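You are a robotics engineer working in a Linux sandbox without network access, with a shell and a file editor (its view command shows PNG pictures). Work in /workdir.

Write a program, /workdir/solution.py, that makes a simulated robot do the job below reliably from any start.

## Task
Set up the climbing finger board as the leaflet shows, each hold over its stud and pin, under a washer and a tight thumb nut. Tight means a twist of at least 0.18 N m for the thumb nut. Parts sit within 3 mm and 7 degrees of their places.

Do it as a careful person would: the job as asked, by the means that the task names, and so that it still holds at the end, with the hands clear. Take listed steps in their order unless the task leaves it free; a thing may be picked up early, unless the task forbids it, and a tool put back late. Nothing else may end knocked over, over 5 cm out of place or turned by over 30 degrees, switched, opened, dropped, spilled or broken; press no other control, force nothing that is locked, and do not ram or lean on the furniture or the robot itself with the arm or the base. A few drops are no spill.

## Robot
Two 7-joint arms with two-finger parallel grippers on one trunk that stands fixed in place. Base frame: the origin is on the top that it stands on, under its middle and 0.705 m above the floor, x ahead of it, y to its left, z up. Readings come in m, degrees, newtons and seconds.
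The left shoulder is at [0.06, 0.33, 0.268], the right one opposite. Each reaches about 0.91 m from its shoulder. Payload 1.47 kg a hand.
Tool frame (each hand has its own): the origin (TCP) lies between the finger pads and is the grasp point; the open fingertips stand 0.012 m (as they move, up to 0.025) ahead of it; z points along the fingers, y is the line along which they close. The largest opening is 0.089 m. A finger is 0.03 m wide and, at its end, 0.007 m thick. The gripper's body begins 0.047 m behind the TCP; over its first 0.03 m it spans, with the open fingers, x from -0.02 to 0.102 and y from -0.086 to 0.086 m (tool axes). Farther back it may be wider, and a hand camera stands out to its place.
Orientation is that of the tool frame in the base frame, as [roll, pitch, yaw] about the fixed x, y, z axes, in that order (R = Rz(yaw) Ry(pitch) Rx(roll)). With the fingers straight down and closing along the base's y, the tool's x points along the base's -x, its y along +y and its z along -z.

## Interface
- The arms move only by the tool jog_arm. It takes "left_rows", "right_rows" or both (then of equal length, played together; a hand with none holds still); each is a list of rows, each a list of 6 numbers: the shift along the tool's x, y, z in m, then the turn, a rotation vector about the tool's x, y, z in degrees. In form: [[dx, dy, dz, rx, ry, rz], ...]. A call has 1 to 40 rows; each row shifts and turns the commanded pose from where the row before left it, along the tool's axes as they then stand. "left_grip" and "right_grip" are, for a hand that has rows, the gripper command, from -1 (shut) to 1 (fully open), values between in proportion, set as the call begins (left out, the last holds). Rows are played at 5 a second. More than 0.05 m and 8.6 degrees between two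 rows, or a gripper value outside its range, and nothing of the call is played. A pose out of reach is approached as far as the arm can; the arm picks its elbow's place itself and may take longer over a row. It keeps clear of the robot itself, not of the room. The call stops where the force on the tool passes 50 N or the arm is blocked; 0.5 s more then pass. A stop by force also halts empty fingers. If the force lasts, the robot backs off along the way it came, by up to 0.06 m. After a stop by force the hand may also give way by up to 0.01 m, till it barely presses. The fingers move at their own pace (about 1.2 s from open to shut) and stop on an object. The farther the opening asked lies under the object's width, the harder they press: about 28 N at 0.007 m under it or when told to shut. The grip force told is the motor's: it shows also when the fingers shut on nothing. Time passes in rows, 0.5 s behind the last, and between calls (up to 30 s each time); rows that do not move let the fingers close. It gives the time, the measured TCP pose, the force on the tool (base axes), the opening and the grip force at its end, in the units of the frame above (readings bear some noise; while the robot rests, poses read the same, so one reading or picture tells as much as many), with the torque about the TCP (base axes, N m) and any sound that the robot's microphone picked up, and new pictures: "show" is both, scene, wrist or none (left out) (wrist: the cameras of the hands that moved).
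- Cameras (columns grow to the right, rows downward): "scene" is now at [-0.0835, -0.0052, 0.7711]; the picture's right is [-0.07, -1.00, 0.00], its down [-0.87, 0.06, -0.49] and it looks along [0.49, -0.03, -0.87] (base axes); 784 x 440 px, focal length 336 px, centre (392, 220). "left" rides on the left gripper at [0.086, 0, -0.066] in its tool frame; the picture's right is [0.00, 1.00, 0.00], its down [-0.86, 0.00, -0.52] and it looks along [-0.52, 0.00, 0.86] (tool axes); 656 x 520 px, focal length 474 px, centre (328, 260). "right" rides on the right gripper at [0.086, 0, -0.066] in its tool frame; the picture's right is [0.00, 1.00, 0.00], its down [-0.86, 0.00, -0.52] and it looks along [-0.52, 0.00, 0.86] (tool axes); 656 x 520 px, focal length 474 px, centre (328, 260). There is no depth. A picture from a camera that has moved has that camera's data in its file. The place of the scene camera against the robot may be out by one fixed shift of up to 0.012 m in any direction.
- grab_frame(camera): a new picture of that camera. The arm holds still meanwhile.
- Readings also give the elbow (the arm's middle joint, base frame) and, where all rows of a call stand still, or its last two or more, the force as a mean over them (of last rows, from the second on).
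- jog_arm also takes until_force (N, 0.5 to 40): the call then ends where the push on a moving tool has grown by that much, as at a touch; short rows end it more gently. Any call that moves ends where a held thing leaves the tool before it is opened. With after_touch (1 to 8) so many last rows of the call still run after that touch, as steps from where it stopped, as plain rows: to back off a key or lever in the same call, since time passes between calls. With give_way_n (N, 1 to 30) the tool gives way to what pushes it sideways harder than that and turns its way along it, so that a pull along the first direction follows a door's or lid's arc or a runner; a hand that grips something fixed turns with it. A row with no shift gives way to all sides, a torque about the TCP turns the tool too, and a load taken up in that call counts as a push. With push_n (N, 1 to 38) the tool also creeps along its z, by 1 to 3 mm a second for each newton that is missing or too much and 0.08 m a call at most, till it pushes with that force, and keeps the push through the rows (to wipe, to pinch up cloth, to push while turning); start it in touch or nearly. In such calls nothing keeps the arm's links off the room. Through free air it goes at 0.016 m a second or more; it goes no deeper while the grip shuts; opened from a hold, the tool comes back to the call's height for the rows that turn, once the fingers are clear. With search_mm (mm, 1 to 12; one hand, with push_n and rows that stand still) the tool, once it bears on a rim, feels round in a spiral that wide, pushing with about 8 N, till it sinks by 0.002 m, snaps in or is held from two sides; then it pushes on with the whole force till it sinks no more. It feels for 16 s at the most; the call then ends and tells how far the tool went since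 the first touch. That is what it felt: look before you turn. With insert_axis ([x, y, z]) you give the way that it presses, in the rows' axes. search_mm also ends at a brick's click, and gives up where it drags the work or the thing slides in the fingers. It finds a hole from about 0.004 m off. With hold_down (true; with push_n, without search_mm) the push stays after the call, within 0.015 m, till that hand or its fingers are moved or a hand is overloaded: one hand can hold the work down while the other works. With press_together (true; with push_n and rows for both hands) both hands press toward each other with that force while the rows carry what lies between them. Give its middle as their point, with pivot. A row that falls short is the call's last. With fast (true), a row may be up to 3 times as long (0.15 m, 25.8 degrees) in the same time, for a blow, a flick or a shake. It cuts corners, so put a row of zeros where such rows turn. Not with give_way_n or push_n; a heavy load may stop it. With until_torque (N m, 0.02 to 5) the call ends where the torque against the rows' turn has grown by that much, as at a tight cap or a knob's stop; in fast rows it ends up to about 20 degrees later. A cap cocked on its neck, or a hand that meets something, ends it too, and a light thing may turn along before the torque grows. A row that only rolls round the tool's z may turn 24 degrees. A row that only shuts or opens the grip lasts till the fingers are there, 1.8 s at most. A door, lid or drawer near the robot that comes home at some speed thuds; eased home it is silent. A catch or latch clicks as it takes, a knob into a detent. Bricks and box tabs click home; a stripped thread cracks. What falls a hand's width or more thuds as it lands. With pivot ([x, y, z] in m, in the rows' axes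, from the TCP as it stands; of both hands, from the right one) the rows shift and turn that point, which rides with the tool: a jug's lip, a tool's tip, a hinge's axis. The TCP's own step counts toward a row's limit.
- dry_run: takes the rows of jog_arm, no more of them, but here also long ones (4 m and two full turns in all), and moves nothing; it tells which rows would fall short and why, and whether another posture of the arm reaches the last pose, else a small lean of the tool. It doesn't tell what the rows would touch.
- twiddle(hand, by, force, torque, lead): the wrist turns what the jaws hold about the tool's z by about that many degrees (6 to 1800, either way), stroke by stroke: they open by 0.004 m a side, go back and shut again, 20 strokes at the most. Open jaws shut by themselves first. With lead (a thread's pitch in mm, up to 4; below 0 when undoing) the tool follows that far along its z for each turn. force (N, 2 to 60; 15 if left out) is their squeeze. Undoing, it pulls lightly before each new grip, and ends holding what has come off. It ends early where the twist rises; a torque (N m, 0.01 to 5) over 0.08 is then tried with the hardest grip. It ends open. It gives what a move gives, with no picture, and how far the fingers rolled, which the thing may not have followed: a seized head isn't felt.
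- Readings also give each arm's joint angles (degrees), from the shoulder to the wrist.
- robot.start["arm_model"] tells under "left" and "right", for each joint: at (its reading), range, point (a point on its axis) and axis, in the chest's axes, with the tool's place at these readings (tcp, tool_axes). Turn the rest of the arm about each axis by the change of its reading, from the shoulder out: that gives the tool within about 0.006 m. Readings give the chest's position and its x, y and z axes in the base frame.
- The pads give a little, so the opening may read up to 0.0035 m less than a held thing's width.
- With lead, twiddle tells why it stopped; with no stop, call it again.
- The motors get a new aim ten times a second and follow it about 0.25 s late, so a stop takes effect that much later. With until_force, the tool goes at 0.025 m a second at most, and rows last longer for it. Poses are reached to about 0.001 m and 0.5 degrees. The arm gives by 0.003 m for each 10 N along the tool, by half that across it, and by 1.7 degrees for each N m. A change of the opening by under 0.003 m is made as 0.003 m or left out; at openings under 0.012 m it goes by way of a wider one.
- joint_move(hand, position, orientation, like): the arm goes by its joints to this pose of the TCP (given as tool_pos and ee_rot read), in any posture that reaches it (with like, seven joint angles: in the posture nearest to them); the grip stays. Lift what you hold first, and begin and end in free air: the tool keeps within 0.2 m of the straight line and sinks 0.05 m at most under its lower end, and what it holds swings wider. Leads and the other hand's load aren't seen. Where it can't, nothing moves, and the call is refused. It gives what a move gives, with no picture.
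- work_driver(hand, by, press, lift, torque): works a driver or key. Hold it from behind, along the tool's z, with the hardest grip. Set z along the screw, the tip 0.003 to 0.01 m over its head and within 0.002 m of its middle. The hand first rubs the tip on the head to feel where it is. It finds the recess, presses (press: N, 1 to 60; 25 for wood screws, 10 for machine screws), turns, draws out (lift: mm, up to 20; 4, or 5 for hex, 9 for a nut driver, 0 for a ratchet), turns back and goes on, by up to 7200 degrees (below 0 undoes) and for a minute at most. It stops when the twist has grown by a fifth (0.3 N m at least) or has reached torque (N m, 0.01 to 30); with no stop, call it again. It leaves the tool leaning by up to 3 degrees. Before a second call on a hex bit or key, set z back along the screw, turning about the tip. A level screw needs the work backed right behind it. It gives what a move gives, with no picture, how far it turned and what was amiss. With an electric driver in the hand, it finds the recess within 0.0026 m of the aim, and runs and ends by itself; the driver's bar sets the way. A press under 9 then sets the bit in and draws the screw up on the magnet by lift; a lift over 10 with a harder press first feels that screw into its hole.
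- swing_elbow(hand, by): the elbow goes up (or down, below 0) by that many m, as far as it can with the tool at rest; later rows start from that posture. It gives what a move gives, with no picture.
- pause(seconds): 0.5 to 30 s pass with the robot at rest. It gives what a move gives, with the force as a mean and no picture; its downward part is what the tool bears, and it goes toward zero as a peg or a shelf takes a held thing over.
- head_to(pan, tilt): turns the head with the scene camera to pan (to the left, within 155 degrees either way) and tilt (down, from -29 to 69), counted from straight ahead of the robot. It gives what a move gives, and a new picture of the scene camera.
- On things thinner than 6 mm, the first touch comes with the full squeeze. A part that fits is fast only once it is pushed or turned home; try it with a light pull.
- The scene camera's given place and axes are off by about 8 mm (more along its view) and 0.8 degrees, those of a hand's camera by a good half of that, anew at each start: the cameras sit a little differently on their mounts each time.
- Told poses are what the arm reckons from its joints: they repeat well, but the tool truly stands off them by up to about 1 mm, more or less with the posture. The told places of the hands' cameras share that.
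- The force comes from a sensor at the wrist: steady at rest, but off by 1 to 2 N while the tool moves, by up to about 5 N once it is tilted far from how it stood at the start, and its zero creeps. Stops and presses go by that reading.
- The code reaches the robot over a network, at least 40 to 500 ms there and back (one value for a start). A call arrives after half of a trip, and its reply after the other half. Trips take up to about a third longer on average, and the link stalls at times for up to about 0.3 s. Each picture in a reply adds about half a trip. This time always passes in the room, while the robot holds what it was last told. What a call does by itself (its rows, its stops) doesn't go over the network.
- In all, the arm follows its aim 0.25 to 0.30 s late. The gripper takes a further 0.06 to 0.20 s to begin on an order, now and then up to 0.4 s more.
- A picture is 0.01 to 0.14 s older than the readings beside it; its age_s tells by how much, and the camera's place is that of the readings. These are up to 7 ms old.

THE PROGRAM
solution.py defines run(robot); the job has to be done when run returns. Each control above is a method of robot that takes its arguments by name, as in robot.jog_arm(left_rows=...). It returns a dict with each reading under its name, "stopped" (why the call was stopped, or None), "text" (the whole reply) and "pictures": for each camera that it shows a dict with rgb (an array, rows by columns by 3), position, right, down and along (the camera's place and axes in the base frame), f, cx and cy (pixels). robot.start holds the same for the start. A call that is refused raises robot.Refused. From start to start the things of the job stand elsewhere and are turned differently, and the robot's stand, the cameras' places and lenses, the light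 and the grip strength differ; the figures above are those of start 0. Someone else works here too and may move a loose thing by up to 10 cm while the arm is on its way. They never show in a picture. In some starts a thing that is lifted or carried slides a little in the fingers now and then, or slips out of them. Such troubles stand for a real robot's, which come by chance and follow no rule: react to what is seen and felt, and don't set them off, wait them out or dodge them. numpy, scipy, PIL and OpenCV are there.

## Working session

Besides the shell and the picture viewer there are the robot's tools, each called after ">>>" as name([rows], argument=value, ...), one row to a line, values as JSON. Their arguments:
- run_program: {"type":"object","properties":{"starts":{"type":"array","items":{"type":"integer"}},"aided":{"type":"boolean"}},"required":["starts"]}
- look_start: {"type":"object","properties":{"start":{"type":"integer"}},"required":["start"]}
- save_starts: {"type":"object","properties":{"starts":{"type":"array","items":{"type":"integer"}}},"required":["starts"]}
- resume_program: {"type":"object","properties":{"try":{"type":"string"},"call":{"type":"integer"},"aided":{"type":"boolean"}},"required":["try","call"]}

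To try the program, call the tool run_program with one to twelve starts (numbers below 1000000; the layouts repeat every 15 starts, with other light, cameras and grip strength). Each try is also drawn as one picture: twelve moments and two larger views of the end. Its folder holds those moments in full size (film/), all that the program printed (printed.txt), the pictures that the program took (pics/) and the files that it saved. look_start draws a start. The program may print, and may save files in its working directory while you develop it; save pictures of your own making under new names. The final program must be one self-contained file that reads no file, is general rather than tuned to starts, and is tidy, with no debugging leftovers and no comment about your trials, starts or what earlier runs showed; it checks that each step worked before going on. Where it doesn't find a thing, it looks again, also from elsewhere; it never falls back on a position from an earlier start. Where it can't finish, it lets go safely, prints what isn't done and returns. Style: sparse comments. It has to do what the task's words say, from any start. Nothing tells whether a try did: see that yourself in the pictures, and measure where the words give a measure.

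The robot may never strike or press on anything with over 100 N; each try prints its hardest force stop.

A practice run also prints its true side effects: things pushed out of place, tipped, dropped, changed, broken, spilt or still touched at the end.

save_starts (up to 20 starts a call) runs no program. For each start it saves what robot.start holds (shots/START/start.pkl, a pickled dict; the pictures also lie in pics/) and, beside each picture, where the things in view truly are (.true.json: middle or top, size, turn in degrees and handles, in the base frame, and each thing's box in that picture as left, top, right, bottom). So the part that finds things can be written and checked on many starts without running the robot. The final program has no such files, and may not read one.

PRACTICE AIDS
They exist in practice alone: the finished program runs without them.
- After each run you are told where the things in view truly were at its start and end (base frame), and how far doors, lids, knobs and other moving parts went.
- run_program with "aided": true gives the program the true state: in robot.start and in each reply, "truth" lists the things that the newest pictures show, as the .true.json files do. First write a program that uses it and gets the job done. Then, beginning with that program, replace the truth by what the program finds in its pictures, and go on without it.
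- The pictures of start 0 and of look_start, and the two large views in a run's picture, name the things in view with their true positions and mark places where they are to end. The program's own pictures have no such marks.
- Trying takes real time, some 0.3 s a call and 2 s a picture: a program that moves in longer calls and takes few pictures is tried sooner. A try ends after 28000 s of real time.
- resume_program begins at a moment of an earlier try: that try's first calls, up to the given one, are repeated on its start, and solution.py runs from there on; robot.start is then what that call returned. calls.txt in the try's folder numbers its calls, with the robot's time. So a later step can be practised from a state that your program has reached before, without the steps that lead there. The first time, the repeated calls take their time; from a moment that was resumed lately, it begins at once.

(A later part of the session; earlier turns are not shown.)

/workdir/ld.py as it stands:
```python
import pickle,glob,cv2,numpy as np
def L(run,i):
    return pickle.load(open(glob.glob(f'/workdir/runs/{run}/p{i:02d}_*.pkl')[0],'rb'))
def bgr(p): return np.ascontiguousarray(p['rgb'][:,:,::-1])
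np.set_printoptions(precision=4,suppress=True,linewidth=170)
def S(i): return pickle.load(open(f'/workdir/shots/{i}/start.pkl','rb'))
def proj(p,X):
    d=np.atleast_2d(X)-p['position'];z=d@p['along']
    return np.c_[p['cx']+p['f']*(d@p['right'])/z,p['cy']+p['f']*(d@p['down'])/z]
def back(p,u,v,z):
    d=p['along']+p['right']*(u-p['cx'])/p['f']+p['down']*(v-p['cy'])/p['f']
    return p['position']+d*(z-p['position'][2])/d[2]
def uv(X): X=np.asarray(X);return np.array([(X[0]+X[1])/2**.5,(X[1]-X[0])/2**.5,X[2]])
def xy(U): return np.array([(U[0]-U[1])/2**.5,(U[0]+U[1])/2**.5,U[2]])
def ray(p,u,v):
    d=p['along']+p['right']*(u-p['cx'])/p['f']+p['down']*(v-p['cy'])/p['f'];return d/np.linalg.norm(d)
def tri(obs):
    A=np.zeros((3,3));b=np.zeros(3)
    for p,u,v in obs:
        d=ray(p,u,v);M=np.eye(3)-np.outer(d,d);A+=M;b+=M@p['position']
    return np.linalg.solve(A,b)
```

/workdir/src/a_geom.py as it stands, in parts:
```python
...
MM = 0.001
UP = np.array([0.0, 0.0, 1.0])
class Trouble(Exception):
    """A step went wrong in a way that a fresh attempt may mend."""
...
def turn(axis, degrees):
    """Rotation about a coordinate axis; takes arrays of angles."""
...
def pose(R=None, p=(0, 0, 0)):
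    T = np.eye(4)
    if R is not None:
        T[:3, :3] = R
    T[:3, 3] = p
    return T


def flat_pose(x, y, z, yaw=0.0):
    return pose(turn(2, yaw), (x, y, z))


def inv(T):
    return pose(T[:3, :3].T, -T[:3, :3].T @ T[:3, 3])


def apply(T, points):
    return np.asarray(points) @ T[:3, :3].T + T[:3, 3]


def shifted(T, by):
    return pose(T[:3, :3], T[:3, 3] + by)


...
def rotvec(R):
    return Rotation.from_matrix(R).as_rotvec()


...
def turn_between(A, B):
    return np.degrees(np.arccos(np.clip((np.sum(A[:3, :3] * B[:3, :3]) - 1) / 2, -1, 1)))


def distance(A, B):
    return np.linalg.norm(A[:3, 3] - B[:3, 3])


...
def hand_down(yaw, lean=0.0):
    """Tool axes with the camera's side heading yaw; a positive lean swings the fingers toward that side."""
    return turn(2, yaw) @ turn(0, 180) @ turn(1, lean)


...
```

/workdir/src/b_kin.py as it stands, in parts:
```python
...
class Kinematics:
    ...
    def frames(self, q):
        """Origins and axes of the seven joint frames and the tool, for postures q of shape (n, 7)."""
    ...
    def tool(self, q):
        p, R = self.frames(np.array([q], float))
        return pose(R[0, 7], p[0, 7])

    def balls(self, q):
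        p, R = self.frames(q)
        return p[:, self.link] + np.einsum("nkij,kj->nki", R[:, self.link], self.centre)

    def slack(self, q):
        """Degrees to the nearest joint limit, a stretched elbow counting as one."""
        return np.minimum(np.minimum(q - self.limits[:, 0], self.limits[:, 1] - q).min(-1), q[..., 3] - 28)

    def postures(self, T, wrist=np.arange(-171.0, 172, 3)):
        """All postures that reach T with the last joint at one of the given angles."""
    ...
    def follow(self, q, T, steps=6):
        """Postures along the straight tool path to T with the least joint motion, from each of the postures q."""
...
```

```bash
cd /workdir; python3 - <<'E'
exec(open('src/a_geom.py').read())
from ld import *
M=[]
for s in range(15):
    d=S(s)
    for h in ('left','right'):
        p=d['pictures'][h];C=pose(np.c_[p['right'],p['down'],p['along']],p['position'])
        T=pose(Rotation.from_euler('xyz',d[h+'_ee_rot'],degrees=True).as_matrix(),d[h+'_tool_pos'])
        X=inv(T)@C;M.append(np.r_[X[:3,3]*1000,np.degrees(np.arctan2(-X[0,2],X[2,2])),np.degrees(X[1,2]),np.degrees(X[1,1])])
M=np.array(M);print(M.mean(0),M.std(0))
E
cat > src/c_room.py <<'E'
# ---------------------------------------------------------------- obstacles

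LEAFLET_SIDE = np.array([[0.0, 0.0], [0.148, 0.265], [0.193, 0.0]])    # foot, top edge and heel
LEAFLET_HALF_WIDTH = 0.213
MAST = [((0, 0, 0), (0, 0, .07), .05), ((-.05, 0, .115), (.05, 0, .115), .035),
        ((0, 0, .11), (-.16, 0, .74), .03), ((-.16, 0, .78), (-.08, 0, .78), .11)]
CLUTTER_HEIGHT = 0.23
PARTS_HEIGHT = 0.085


def to_segment(points, a, b):
    t = np.clip((points - a) @ (b - a) / ((b - a) @ (b - a)), 0, 1)
    return np.linalg.norm(points - a - t[..., None] * (b - a), axis=-1)


class Room:
    """What the arms keep clear of. Until the leaflet is found, nothing under its height counts as free."""

    def __init__(self):
        self.leaflet = None
        self.board = None
        self.bench = (-0.75, 0.56, -0.5, 0.42)    # the cleared part of the table, in the board's frame

    def clearance(self, points):
        gap = np.min([to_segment(points, np.array(a), np.array(b)) - r for a, b, r in MAST], 0)
        if self.leaflet is not None:
            p = apply(inv(self.leaflet), points)
            foot, top, heel = LEAFLET_SIDE
            side = np.minimum(to_segment(p[..., 1:], foot, top), to_segment(p[..., 1:], top, heel))
            side = np.where(p[..., 2] < np.interp(p[..., 1], *LEAFLET_SIDE.T), 0, side)
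            gap = np.minimum(gap, np.hypot(side, np.maximum(np.abs(p[..., 0]) - LEAFLET_HALF_WIDTH, 0)))
        return gap

    def headroom(self, points):
        """Distance to the unknown things that may stand beyond the bench."""
        if self.leaflet is None:
            return points[..., 2] - LEAFLET_SIDE[1, 1]
        p = apply(inv(self.board), points)
        x0, x1, y0, y1 = self.bench
        inside = np.minimum(np.minimum(p[..., 0] - x0, x1 - p[..., 0]), np.minimum(p[..., 1] - y0, y1 - p[..., 1]))
        return np.hypot(np.maximum(inside, 0), np.maximum(points[..., 2] - CLUTTER_HEIGHT, 0))


E
cat > src/e_arm.py <<'E'
# ---------------------------------------------------------------- moving an arm

STILL = [0.0] * 6


def grip_for(opening):
    return float(np.clip(2 * opening / FULL_OPENING - 1, -1, 1))


class Arm:
    def __init__(self, robot, hand, room):
        self.robot, self.hand, self.room = robot, hand, room
        self.kin = Kinematics(hand, robot.start)
        self.other = None
        self.mount_error = np.eye(4)
        self.chance = np.random.default_rng(0)
        self.read(robot.start)
        self.aim = self.tcp

    def read(self, reply):
        get = lambda name: np.array(reply[f"{self.hand}_{name}"], float)
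        self.tcp = pose(Rotation.from_euler("xyz", get("ee_rot"), degrees=True).as_matrix(), get("tool_pos"))
        self.q, self.force, self.torque = get("joint angles"), get("wrist_force"), get("ft_torque")
        self.opening = float(get("grip_width"))
        self.text, self.stopped = reply["text"], reply["stopped"]

    def call(self, control, **arguments):
        try:
            self.read(getattr(self.robot, control)(**arguments))
        except self.robot.Refused as refusal:
            raise Trouble(f"{control} was refused: {refusal}")

    def look(self):
        return View(self.robot.grab_frame(camera=self.hand)["pictures"][self.hand], self)

    def rows(self, start, end, step):
        spin = rotvec(start[:3, :3].T @ end[:3, :3])
        n = int(max(distance(start, end) / step, np.degrees(np.linalg.norm(spin)) / 8)) + 1
        shift = (end[:3, 3] - start[:3, 3]) / n
        axes = start[:3, :3] @ Rotation.from_rotvec(np.outer(np.arange(n) / n, spin)).as_matrix()
        return [np.r_[R.T @ shift, np.degrees(spin) / n].tolist() for R in axes]

    def jog(self, *poses, step=0.03, opening=None, rest=0, **options):
        """Straight moves through the poses. Returns whether they ran to their end."""
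        rows, last = [], self.aim
        for T in poses:
            rows += self.rows(last, T, step)
            last = T
        rows += [STILL] * rest
        if opening is not None:
            options[f"{self.hand}_grip"] = grip_for(opening)
        for k in range(0, len(rows), 40):
            self.call("jog_arm", **{f"{self.hand}_rows": rows[k:k + 40]}, **options)
            if self.stopped:
                break
        done = not self.stopped and distance(self.tcp, last) < 4 * MM and turn_between(self.tcp, last) < 2
        self.aim = last if done and "push_n" not in options else self.tcp
        return done

    def must_jog(self, *poses, **options):
        if not self.jog(*poses, **options):
            raise Trouble(f"the {self.hand} arm fell short: {self.stopped}")

    def set_opening(self, opening):
        self.jog(opening=opening, rest=1)

    def gaps(self, Q, floor=PARTS_HEIGHT):
        """The least clearance of each posture; the hand alone may come down to the floor given."""
        kin = self.kin
        B, r, link = kin.balls(Q), kin.radius, kin.link
        gap = (self.room.clearance(B) - r).min(1)
        far, hand = link >= 3, link == 7
        gap = np.minimum(gap, (B[:, far, 2] - r[far] - np.where(hand, floor, PARTS_HEIGHT)[far] + 0.02).min(1))
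        gap = np.minimum(gap, (self.room.headroom(B[:, far]) - r[far]).min(1) + 0.02)
        outer = link >= 4
        column = to_segment(B[:, outer], kin.shoulder * [1, 1, 0], kin.shoulder) - 0.06
        gap = np.minimum(gap, (column - r[outer]).min(1))
        for near, away in ((link <= 2, link >= 5), (link == 3, hand)):
            apart = np.linalg.norm(B[:, near, None][:, ::2] - B[:, None, away][:, :, ::2], axis=-1)
            gap = np.minimum(gap, (apart - r[near, None][::2] - r[away][::2]).min((1, 2)))
        theirs = cKDTree(self.other.kin.balls(self.other.q[None])[0])
        apart = theirs.query(B[:, link >= 2], distance_upper_bound=0.25)[0]
        return np.minimum(gap, (apart - r[link >= 2] - 0.08).min(1))

    def strain(self, Q, gap):
        """How much a posture is to be avoided."""
        wrist = np.maximum(25 - np.abs(Q[..., 5]), 0) + np.maximum(-Q[..., 5], 0) + np.maximum(Q[..., 5] - 130, 0)
        return (np.maximum(0.035 - gap, 0) * 150 + np.maximum(25 - self.kin.slack(Q), 0) * 0.06 + wrist * 0.02
                + np.maximum(np.abs(Q[..., 1]) - 70, 0) * 0.02)

    def best_posture(self, T, then=(), near=None, floor=PARTS_HEIGHT, margin=4 * MM):
        """The easiest posture at T from which the straight moves `then` stay clear, and its cost; or None."""
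        Q = self.kin.postures(T)
        if 0 < len(Q) < 120:
            Q = self.kin.postures(T, np.arange(-171.0, 172, 0.75))
        Q = Q[self.kin.slack(Q) > 3]
        if not len(Q):
            return None
        way = np.linalg.norm(Q - (self.q if near is None else near), axis=1) * 0.004
        gap = self.gaps(Q, floor)
        keep = np.argsort(self.strain(Q, gap) + way + 100 * (gap < margin))[:24]
        keep = keep[gap[keep] >= margin]
        Q, way, cost = Q[keep], way[keep], self.strain(Q[keep], gap[keep])
        ends, ok = Q, np.ones(len(Q), bool)
        for goal in then if len(Q) else ():
            path = self.kin.follow(ends, goal, 4)
            gap = self.gaps(path.reshape(-1, 7), -1.0).reshape(path.shape[:2])
            reached = np.linalg.norm(self.kin.frames(path[:, -1])[0][:, 7] - goal[:3, 3], axis=1) < MM
            ok &= reached & (gap.min(1) >= margin) & (self.kin.slack(path).min(1) > 2)
            cost = np.maximum(cost, self.strain(path, gap).max(1)) + np.abs(path[:, -1] - ends).max(1) * 0.005
            ends = path[:, -1]
        if not ok.any():
            return None
        k = np.where(ok, cost + way, np.inf).argmin()
        return Q[k], cost[k] + way[k]

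    def route(self, goal, floor):
        """Joint-space waypoints to the goal: the straight way if it is free, else one from two growing trees."""
        ends = self.gaps(np.array([self.q, goal]), floor)

        def free(a, b):
            Q = np.linspace(a, b, int(np.abs(b - a).max() / 3) + 2)
            need = np.full(len(Q), 0.012)
            for end, gap in zip((self.q, goal), ends):
                need = np.minimum(need, gap - MM + np.abs(Q - end).max(1) * 0.0004)
            return np.all(self.gaps(Q, floor) >= np.where(np.abs(Q[:, 0] + 45) < 30, np.minimum(need, 4 * MM), need))

        if free(self.q, goal):
            return [goal]
        trees = [([self.q], [-1]), ([goal], [-1])]
        low, high = self.kin.limits.T + [[15], [-15]]

        def grow(tree, target, reach):
            k = np.linalg.norm(np.array(tree[0]) - target, axis=1).argmin()
            step = target - tree[0][k]
            new = tree[0][k] + step * min(1, reach / (np.abs(step).max() + 1e-9))
            if not free(tree[0][k], new):
                return None
            tree[0].append(new)
            tree[1].append(k)
            return new

        def branch(tree):
            k, nodes = len(tree[0]) - 1, []
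            while k >= 0:
                nodes.append(tree[0][k])
                k = tree[1][k]
            return nodes

        for n in range(600):
            middle = self.q + (goal - self.q) * self.chance.random()
            middle[1] *= self.chance.random()
            sample = np.clip(middle + self.chance.normal(size=7) * (10 + n / 8), low, high)
            new = grow(trees[n % 2], sample, 50)
            if new is not None and grow(trees[1 - n % 2], new, 400) is not None:
                nodes = branch(trees[0])[::-1] + branch(trees[1])[1:]
                way, k = [], 0
                while k < len(nodes) - 1:
                    k = next(j for j in range(len(nodes) - 1, k, -1) if j == k + 1 or free(nodes[k], nodes[j]))
                    way.append(nodes[k])
                return way
        raise Trouble(f"no free way for the {self.hand} arm")

    def legs(self, a, b):
        """Splits a joint move so that the tool stays near the straight line in each piece."""
        p = self.kin.frames(np.linspace(a, b, 15))[0][:, 7]
        astray = to_segment(p, p[0], p[-1] + 1e-9).max() > 0.1 or p[:, 2].min() < min(p[0, 2], p[-1, 2]) - 0.03
        if astray or np.abs(b - a).max() > 150:
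            return self.legs(a, (a + b) / 2) + self.legs((a + b) / 2, b)
        return [b]

    def travel(self, goal, floor=PARTS_HEIGHT):
        last = self.q
        for waypoint in self.route(goal, floor):
            for q in self.legs(last, waypoint):
                T = self.kin.tool(q)
                angles = Rotation.from_matrix(T[:3, :3]).as_euler("xyz", degrees=True)
                self.call("joint_move", hand=self.hand, position=T[:3, 3].tolist(), orientation=angles.tolist(),
                          like=q.tolist())
                self.aim = self.tcp if self.stopped else T
                if self.stopped or np.abs(self.q - q).max() > 30:
                    raise Trouble(f"the {self.hand} arm left its way: {self.stopped}")
            last = waypoint

    def go(self, T, then=(), floor=PARTS_HEIGHT):
        found = self.best_posture(T, then, floor=floor)
        if found is None:
            raise Trouble(f"no posture of the {self.hand} arm reaches {np.round(T[:3, 3], 3)}")
        self.travel(found[0], floor)

    def viewpoint(self, target, reach, yaw, slant, row=200):
        """Tool pose from which the camera sees the target `reach` away, `slant` off the plumb line, at a picture row."""
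        offset = np.degrees(np.arctan((row - 260) / 474))
        R = hand_down(yaw, CAMERA_TILT + offset - slant)
        sight = turn(2, yaw) @ [-np.sin(np.radians(slant)), 0, -np.cos(np.radians(slant))]
        return pose(R, target - reach * sight - R @ MOUNT[:3, 3])


E
cat > src/d_view.py <<'E'
# ---------------------------------------------------------------- pictures

CAMERA_TILT = 31.1
MOUNT = pose(turn(1, -CAMERA_TILT) @ turn(2, 90), (0.086, 0, -0.066))


class View:
    def __init__(self, picture, arm):
        self.rgb = np.ascontiguousarray(picture["rgb"][:, :, :3])
        self.f, self.middle = picture["f"], np.array([picture["cx"], picture["cy"]]) - 0.5
        axes = Rotation.from_matrix(np.c_[picture["right"], picture["down"], picture["along"]]).as_matrix()
        self.told = pose(axes, picture["position"])
        self.tool = self.told @ inv(MOUNT)
        self.arm, self.opening = arm, arm.opening


E
cat > dev.py <<'E'
import pickle,glob,os
SRC=''.join(open(f).read() for f in sorted(glob.glob('/workdir/src/*.py')))
exec(compile(SRC,'src','exec'))
np.set_printoptions(precision=4,suppress=True,linewidth=170)
E
cat > solution.py <<'E'
exec(open('/workdir/dev.py').read())
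def run(robot):
    room=Room();L=Arm(robot,'left',room);R=Arm(robot,'right',room);L.other=R;R.other=L
    off=np.zeros(3)
    room.board=flat_pose(.416,.093,0,45);room.leaflet=room.board@flat_pose(0,.153,0)
    n=[0]
    def snap(a,tag):
        r=robot.grab_frame(camera=a.hand);p=r['pictures'][a.hand];p['opening']=a.opening;p['hand']=a.hand;p['tag']=tag;p['q']=a.q;p['other']=a.other.tcp;p['other_opening']=a.other.opening
        pickle.dump(p,open(f'p{n[0]:02d}_{tag}.pkl','wb'));n[0]+=1
    def see(a,tag,*k,floor=.06):
        try:
            a.go(a.viewpoint(*k),floor=floor);snap(a,tag)
            if 'leant' in a.text: print('leant',tag,a.q)
        except Trouble as e: print(tag,k[1:],e)
    R.jog(shifted(R.aim,UP*.12))
    L.go(pose(hand_down(200),(.42,.55,.35)))
    H=apply(room.board,[0,-.05,.022])
    V=[(.26,0,0),(.26,90,0),(.26,180,0),(.26,-90,0),(.22,-45,30),(.22,135,20),(.22,45,35),(.22,225,35),(.24,-45,-25),(.4,-45,0,260)]
    for v in V: see(R,'board',H,*v)
    for yaw in (-45,45,225):see(R,'stud',apply(room.board,[-.115,-.05,.04]),.2,yaw,55,300,floor=.05)
    see(R,'dowel',apply(room.board,[0,.05,.03]),.2,-45,50,260,floor=.05)
    see(R,'leaflet',apply(room.board,[.13,.18,.05]),.25,-45,45,260)
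    see(R,'leaflet',apply(room.board,[0,.22,.13]),.4,-45,50,260)
    see(R,'mast',np.array([0,0,.08]),.35,-10,55,260);see(R,'mast',np.array([0,0,.08]),.35,-60,45,260)
    for t in robot.start['truth']:
        if 'hold' in t['name'] or 'rung' in t['name']:
            for v in [(.2,-20,0),(.2,20,45,280),(.2,70,45,280),(.2,-30,50,280)]: see(R,t['name'].split()[0],np.array(t['centre']),*v,floor=.04)
    R.go(pose(hand_down(0),(.45,-.3,.3)))
    for v in V: see(L,'board',H,*v)
    for t in robot.start['truth']:
        if 'nut' in t['name'] or t['centre'][:2]==[.683,.148]:
            for v in [(.17,180,10),(.17,225,45,280),(.17,150,45,280)]: see(L,t['name'].split()[1],np.array(t['centre']),*v,floor=.05)
    L.go(pose(hand_down(45),(.5,.15,.25)))
    for op in (.089,.03):
        L.set_opening(op)
        for yaw in (-45,-10,-80):see(R,'grip',L.tcp[:3,3]+UP*.02,.26,yaw,80,200)
    print(R.text.splitlines()[0])
E
```

```text
[ 86.2759  -0.0679 -66.2669  31.138   -0.0173  -0.0046] [0.8679 0.4927 0.2604 0.0415 0.0428 0.0545]
```

>>> run_program(starts=[4], aided=true)

```text
start 4: the program ran to its end; ended at 238 s after 145 calls; force stops 0; side effects: none; picture: runs/009_start4/film.png
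truly, at the start (base frame, m): red climbing hold middle [0.253, -0.106, 0.02], turned 53.0 degrees; thick washer middle [0.683, 0.148, 0.018], turned 45.0 degrees; thick washer middle [0.724, 0.19, 0.018], turned 45.0 degrees; yellow climbing hold middle [0.166, -0.187, 0.02], turned 45.0 degrees; thick washer middle [0.765, 0.231, 0.018], turned 45.0 degrees; thick washer middle [0.806, 0.272, 0.018], turned 45.0 degrees; dark finger rung middle [0.175, -0.069, 0.019], turned 45.0 degrees; climbing peg middle [0.61, 0.274, 0.044], turned 11.0 degrees; climbing peg middle [0.701, 0.284, 0.044], turned 174.0 degrees; climbing peg middle [0.493, 0.33, 0.044], turned 44.0 degrees; thumb nut middle [0.798, 0.168, 0.014], turned -137.0 degrees; thumb nut middle [0.756, 0.143, 0.01], turned 69.0 degrees; thumb nut middle [0.605, 0.457, 0.017], turned 140.0 degrees; thumb nut middle [0.686, 0.214, 0.017], turned -48.0 degrees; finger board leaflet middle [0.239, 0.27, 0.133], turned 45.0 degrees; finger board middle [0.416, 0.093, 0.033], turned 45.0 degrees
truly, at the end (base frame, m): red climbing hold middle [0.253, -0.107, 0.02], turned 53.0 degrees; thick washer middle [0.683, 0.148, 0.018], turned 45.0 degrees; thick washer middle [0.724, 0.189, 0.018], turned 45.0 degrees; yellow climbing hold middle [0.166, -0.188, 0.02], turned 45.0 degrees; thick washer middle [0.765, 0.231, 0.018], turned 45.0 degrees; green climbing hold middle [0.319, -0.218, 0.02], turned -162.0 degrees; thick washer middle [0.806, 0.272, 0.018], turned 45.0 degrees; dark finger rung middle [0.176, -0.07, 0.019], turned 45.0 degrees; climbing peg middle [0.582, 0.252, 0.022], turned -52.0 degrees; climbing peg middle [0.699, 0.328, 0.022], turned -178.0 degrees; climbing peg middle [0.493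, 0.33, 0.044], turned 44.0 degrees; thumb nut middle [0.798, 0.168, 0.014], turned -137.0 degrees; thumb nut middle [0.756, 0.143, 0.01], turned 69.0 degrees; thumb nut middle [0.605, 0.457, 0.017], turned 140.0 degrees; thumb nut middle [0.686, 0.214, 0.017], turned -48.0 degrees; finger board middle [0.416, 0.093, 0.033], turned 45.0 degrees
truly, parts that move: coffee mill crank turns from 0 (shut) to 360 (open) degrees: 0 at the start, 0 to 0 on the way, 0 at the end; coffee mill drawer slides from 0 (shut) to 75 (open) mm: 0 at the start, 0 to 0 on the way, 0 at the end
washer (0.17, 180, 10) no posture of the left arm reaches [0.721 0.148 0.101]
nut (0.17, 180, 10) no posture of the left arm reaches [0.836 0.168 0.097]
nut (0.17, 225, 45, 280) no posture of the left arm reaches [0.782 0.152 0.087]
nut (0.17, 180, 10) no posture of the left arm reaches [0.794 0.143 0.093]
nut (0.17, 180, 10) no posture of the left arm reaches [0.724 0.214 0.1  ]
grip (0.26, -45, 80, 200) no posture of the right arm reaches [0.608 0.042 0.35 ]
grip (0.26, -10, 80, 200) no posture of the right arm reaches [0.651 0.123 0.35 ]
grip (0.26, -45, 80, 200) no posture of the right arm reaches [0.608 0.042 0.35 ]
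grip (0.26, -10, 80, 200) no posture of the right arm reaches [0.651 0.123 0.35 ]
time_s: 237.8
```

```bash
cd /workdir && ls && wc -l src/*.py && cat src/a_geom.py src/b_kin.py
```

```text
__pycache__
caps.py
dev.py
kin0.py
kin1.py
ld.py
lib0.py
mont.py
pics
runs
shots
solution.py
src
start0
t.py
v
  112 src/a_geom.py
  113 src/b_kin.py
   43 src/c_room.py
   16 src/d_view.py
  198 src/e_arm.py
  482 total
"""Sets up the climbing finger board as its leaflet shows."""
from dataclasses import dataclass, field

import cv2
import numpy as np
from scipy import ndimage
from scipy.optimize import least_squares
from scipy.spatial import ConvexHull, cKDTree
from scipy.spatial.transform import Rotation

MM = 0.001
UP = np.array([0.0, 0.0, 1.0])


class Trouble(Exception):
    """A step went wrong in a way that a fresh attempt may mend."""


# ---------------------------------------------------------------- geometry

def turn(axis, degrees):
    """Rotation about a coordinate axis; takes arrays of angles."""
    a = np.radians(degrees)
    i, j = (axis + 1) % 3, (axis + 2) % 3
    R = np.zeros(np.shape(a) + (3, 3))
    R[..., axis, axis] = 1
    R[..., i, i] = R[..., j, j] = np.cos(a)
    R[..., j, i] = np.sin(a)
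    R[..., i, j] = -np.sin(a)
    return R


def pose(R=None, p=(0, 0, 0)):
    T = np.eye(4)
    if R is not None:
        T[:3, :3] = R
    T[:3, 3] = p
    return T


def flat_pose(x, y, z, yaw=0.0):
    return pose(turn(2, yaw), (x, y, z))


def inv(T):
    return pose(T[:3, :3].T, -T[:3, :3].T @ T[:3, 3])


def apply(T, points):
    return np.asarray(points) @ T[:3, :3].T + T[:3, 3]


def shifted(T, by):
    return pose(T[:3, :3], T[:3, 3] + by)


def nudged(T, x):
    """T shifted by x[:3] and turned about its origin by the rotation vector x[3:], in its parent's axes."""
    return pose(cv2.Rodrigues(np.asarray(x[3:6], float))[0] @ T[:3, :3], T[:3, 3] + x[:3])


def rotvec(R):
    return Rotation.from_matrix(R).as_rotvec()


def unit(v):
    return v / np.maximum(np.linalg.norm(v, axis=-1, keepdims=True), 1e-12)


def angle_between(a, b):
    return np.degrees(np.arccos(np.clip(unit(a) @ unit(b), -1, 1)))


def turn_between(A, B):
    return np.degrees(np.arccos(np.clip((np.sum(A[:3, :3] * B[:3, :3]) - 1) / 2, -1, 1)))


def distance(A, B):
    return np.linalg.norm(A[:3, 3] - B[:3, 3])


def heading(v):
    return np.degrees(np.arctan2(v[1], v[0]))


def wrapped(degrees):
    return (degrees + 180) % 360 - 180


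def swing(a, b):
    """The least rotation that takes direction a to direction b."""
    return Rotation.align_vectors([unit(np.asarray(b, float))], [unit(np.asarray(a, float))])[0].as_matrix()


def hand_down(yaw, lean=0.0):
    """Tool axes with the camera's side heading yaw; a positive lean swings the fingers toward that side."""
    return turn(2, yaw) @ turn(0, 180) @ turn(1, lean)


def circle(radius, count, centre=(0, 0, 0)):
    a = (np.arange(count) + 0.5) * 2 * np.pi / count
    return np.c_[radius * np.cos(a), radius * np.sin(a), 0 * a] + centre


def rigid_fit(model, seen):
    """Flat pose that lays the model's points on the seen ones, and each point's miss."""
    a, b = model[:, 0] + 1j * model[:, 1], seen[:, 0] + 1j * seen[:, 1]
    spin = np.exp(1j * np.angle(np.vdot(a - a.mean(), b - b.mean())))
    shift = b.mean() - spin * a.mean()
    return flat_pose(shift.real, shift.imag, 0, np.degrees(np.angle(spin))), np.abs(spin * a + shift - b)


# ---------------------------------------------------------------- the arms' build

LINKS = np.array([[0, 0, 0], [0, 0, 0], [0, 0, .293], [.0525, 0, 0], [-.0775, 0, .3425], [0, 0, 0], [-.076, 0, .097]])
FLANGE_TO_TCP = 0.1497
FULL_OPENING = 0.089

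# Joint frame, two ends and radius of the capsules that cover the left arm; the right one mirrors it.
CAPSULES = [
    (1, (0, 0, 0), (0, -.06, 0), .05), (1, (0, -.08, .07), (0, -.075, .10), .068),
    (1, (0, -.045, .10), (0, -.03, .10), .06), (1, (0, 0, .10), (0, 0, .2), .051),
    (2, (0, 0, -.09), (.04, -.035, 0), .052), (3, (0, -.025, 0), (0, .085, 0), .047),
    (3, (0, .085, 0), (-.0775, .075, .085), .047), (3, (-.0775, .075, .085), (-.0775, 0, .09), .049),
    (3, (-.0775, 0, .09), (-.0775, 0, .2), .048), (4, (0, 0, -.14), (0, -.06, 0), .043),
    (5, (0, -.06, 0), (0, .03, 0), .043), (5, (0, .02, 0), (-.076, 0, -.01), .043),
    (5, (-.076, 0, -.02), (-.076, 0, .08), .043),
    (7, (0, 0, -.14), (0, 0, -.085), .042), (7, (.04, 0, -.115), (.09, 0, -.072), .022),
    (7, (-.045, 0, -.12), (-.045, 0, -.10), .025),
    (7, (0, -.06, -.055), (0, .06, -.055), .026), (7, (0, -.03, -.01), (0, .03, -.01), .025),
]


def beads(a, b, spacing=0.035):
    return np.linspace(a, b, int(np.linalg.norm(np.subtract(b, a)) / spacing) + 2)


def tip_reach(opening):
    """How far the fingertips stand ahead of the TCP; they swing on 55 mm links."""
    return 0.055 * np.sqrt(1 - ((opening - 0.018) / 0.11) ** 2) - 0.030


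class Kinematics:
    def __init__(self, hand, start):
        model = start["arm_model"][hand]
        self.sense = np.sign(model["axis"][0][2])
        self.shoulder = np.add(model["point"][0], start["chest position"])
        self.limits = np.array(model["range"])
        balls = [(k, c, r) for k, a, b, r in CAPSULES for c in beads(a, b)]
        self.link = np.array([b[0] for b in balls])
        self.centre = np.array([b[1] for b in balls]) * [1, -self.sense, 1]
        self.radius = np.array([b[2] for b in balls])

    def frames(self, q):
        """Origins and axes of the seven joint frames and the tool, for postures q of shape (n, 7)."""
        p, R = np.tile(self.shoulder, (len(q), 1)), np.tile(np.eye(3), (len(q), 1, 1))
        origins, axes = [], []
        for i in range(7):
            p = p + R @ LINKS[i]
            R = R @ (turn(1, q[:, i]) if i % 2 else turn(2, self.sense * q[:, i]))
            origins.append(p)
            axes.append(R)
        return np.stack(origins + [p + R[:, :, 2] * FLANGE_TO_TCP], 1), np.stack(axes + [R * [-1, -1, 1]], 1)

    def tool(self, q):
        p, R = self.frames(np.array([q], float))
        return pose(R[0, 7], p[0, 7])

    def balls(self, q):
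        p, R = self.frames(q)
        return p[:, self.link] + np.einsum("nkij,kj->nki", R[:, self.link], self.centre)

    def slack(self, q):
        """Degrees to the nearest joint limit, a stretched elbow counting as one."""
        return np.minimum(np.minimum(q - self.limits[:, 0], self.limits[:, 1] - q).min(-1), q[..., 3] - 28)

    def postures(self, T, wrist=np.arange(-171.0, 172, 3)):
        """All postures that reach T with the last joint at one of the given angles."""
        R6 = (T[:3, :3] * [-1, -1, 1]) @ turn(2, -self.sense * wrist)
        d = T[:3, 3] - T[:3, 2] * FLANGE_TO_TCP - R6 @ LINKS[6] - self.shoulder
        upper, fore = LINKS[2] + LINKS[3], LINKS[4]
        a, b = np.linalg.norm(upper), np.linalg.norm(fore)
        bend = ((d ** 2).sum(1) - a * a - b * b) / (2 * a * b)
        q4 = np.degrees(np.arccos(np.clip(bend, -1, 1))) + angle_between(upper, fore)
        R34 = turn(1, q4)
        w = unit(upper + R34 @ fore)
        t = np.cross([0, 1, 0], w)
        e, y6 = unit(d), R6[:, :, 1]
        along = (e * y6).sum(1)
        across = y6 - along[:, None] * e
        size = np.linalg.norm(across, axis=1) * (R34[:, :, 2] * t).sum(1)
        c = -(R34[:, :, 2] * w).sum(1) * along / np.where(np.abs(size) < 1e-9, 1e-9, size)
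        ok = (np.abs(bend) < 1) & (np.abs(c) < 1)
        found = []
        for side in (1, -1):
            s = side * np.sqrt(np.clip(1 - c * c, 0, 1))
            tw = c[:, None] * unit(across) + s[:, None] * np.cross(e, unit(across))
            R3 = np.stack([e, tw, np.cross(e, tw)], 2) @ np.stack([w, t, np.cross(w, t)], 1)
            M = (R3 @ R34).transpose(0, 2, 1) @ R6
            for flip in (1, -1):
                q = np.degrees(np.c_[
                    self.sense * np.arctan2(flip * R3[:, 1, 2], flip * R3[:, 0, 2]),
                    flip * np.arccos(np.clip(R3[:, 2, 2], -1, 1)),
                    self.sense * np.arctan2(flip * R3[:, 2, 1], -flip * R3[:, 2, 0]),
                    np.radians(q4),
                    self.sense * np.arctan2(-M[:, 0, 1], M[:, 1, 1]),
                    np.arctan2(-M[:, 2, 0], M[:, 2, 2]),
                    np.radians(wrist)])
                found.append(q[ok & (self.slack(q) > 0)])
        return np.vstack(found)

    def follow(self, q, T, steps=6):
        """Postures along the straight tool path to T with the least joint motion, from each of the postures q."""
        q, path = np.array(q, float), []
        for k in range(steps + 1):
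            p, R = self.frames(q)
            axes = np.stack([R[:, i, :, 1] if i % 2 else self.sense * R[:, i, :, 2] for i in range(7)], 1)
            J = np.concatenate([np.cross(axes, p[:, 7:] - p[:, :7]), axes], 2)
            miss = np.c_[T[:3, 3] - p[:, 7], rotvec(T[:3, :3] @ R[:, 7].transpose(0, 2, 1))]
            pull = np.linalg.solve(J.transpose(0, 2, 1) @ J + 1e-6 * np.eye(6), miss[:, :, None])
            q = q + np.degrees(J @ pull)[:, :, 0] / max(steps - k, 1)
            path.append(q)
        return np.stack(path, 1)
```

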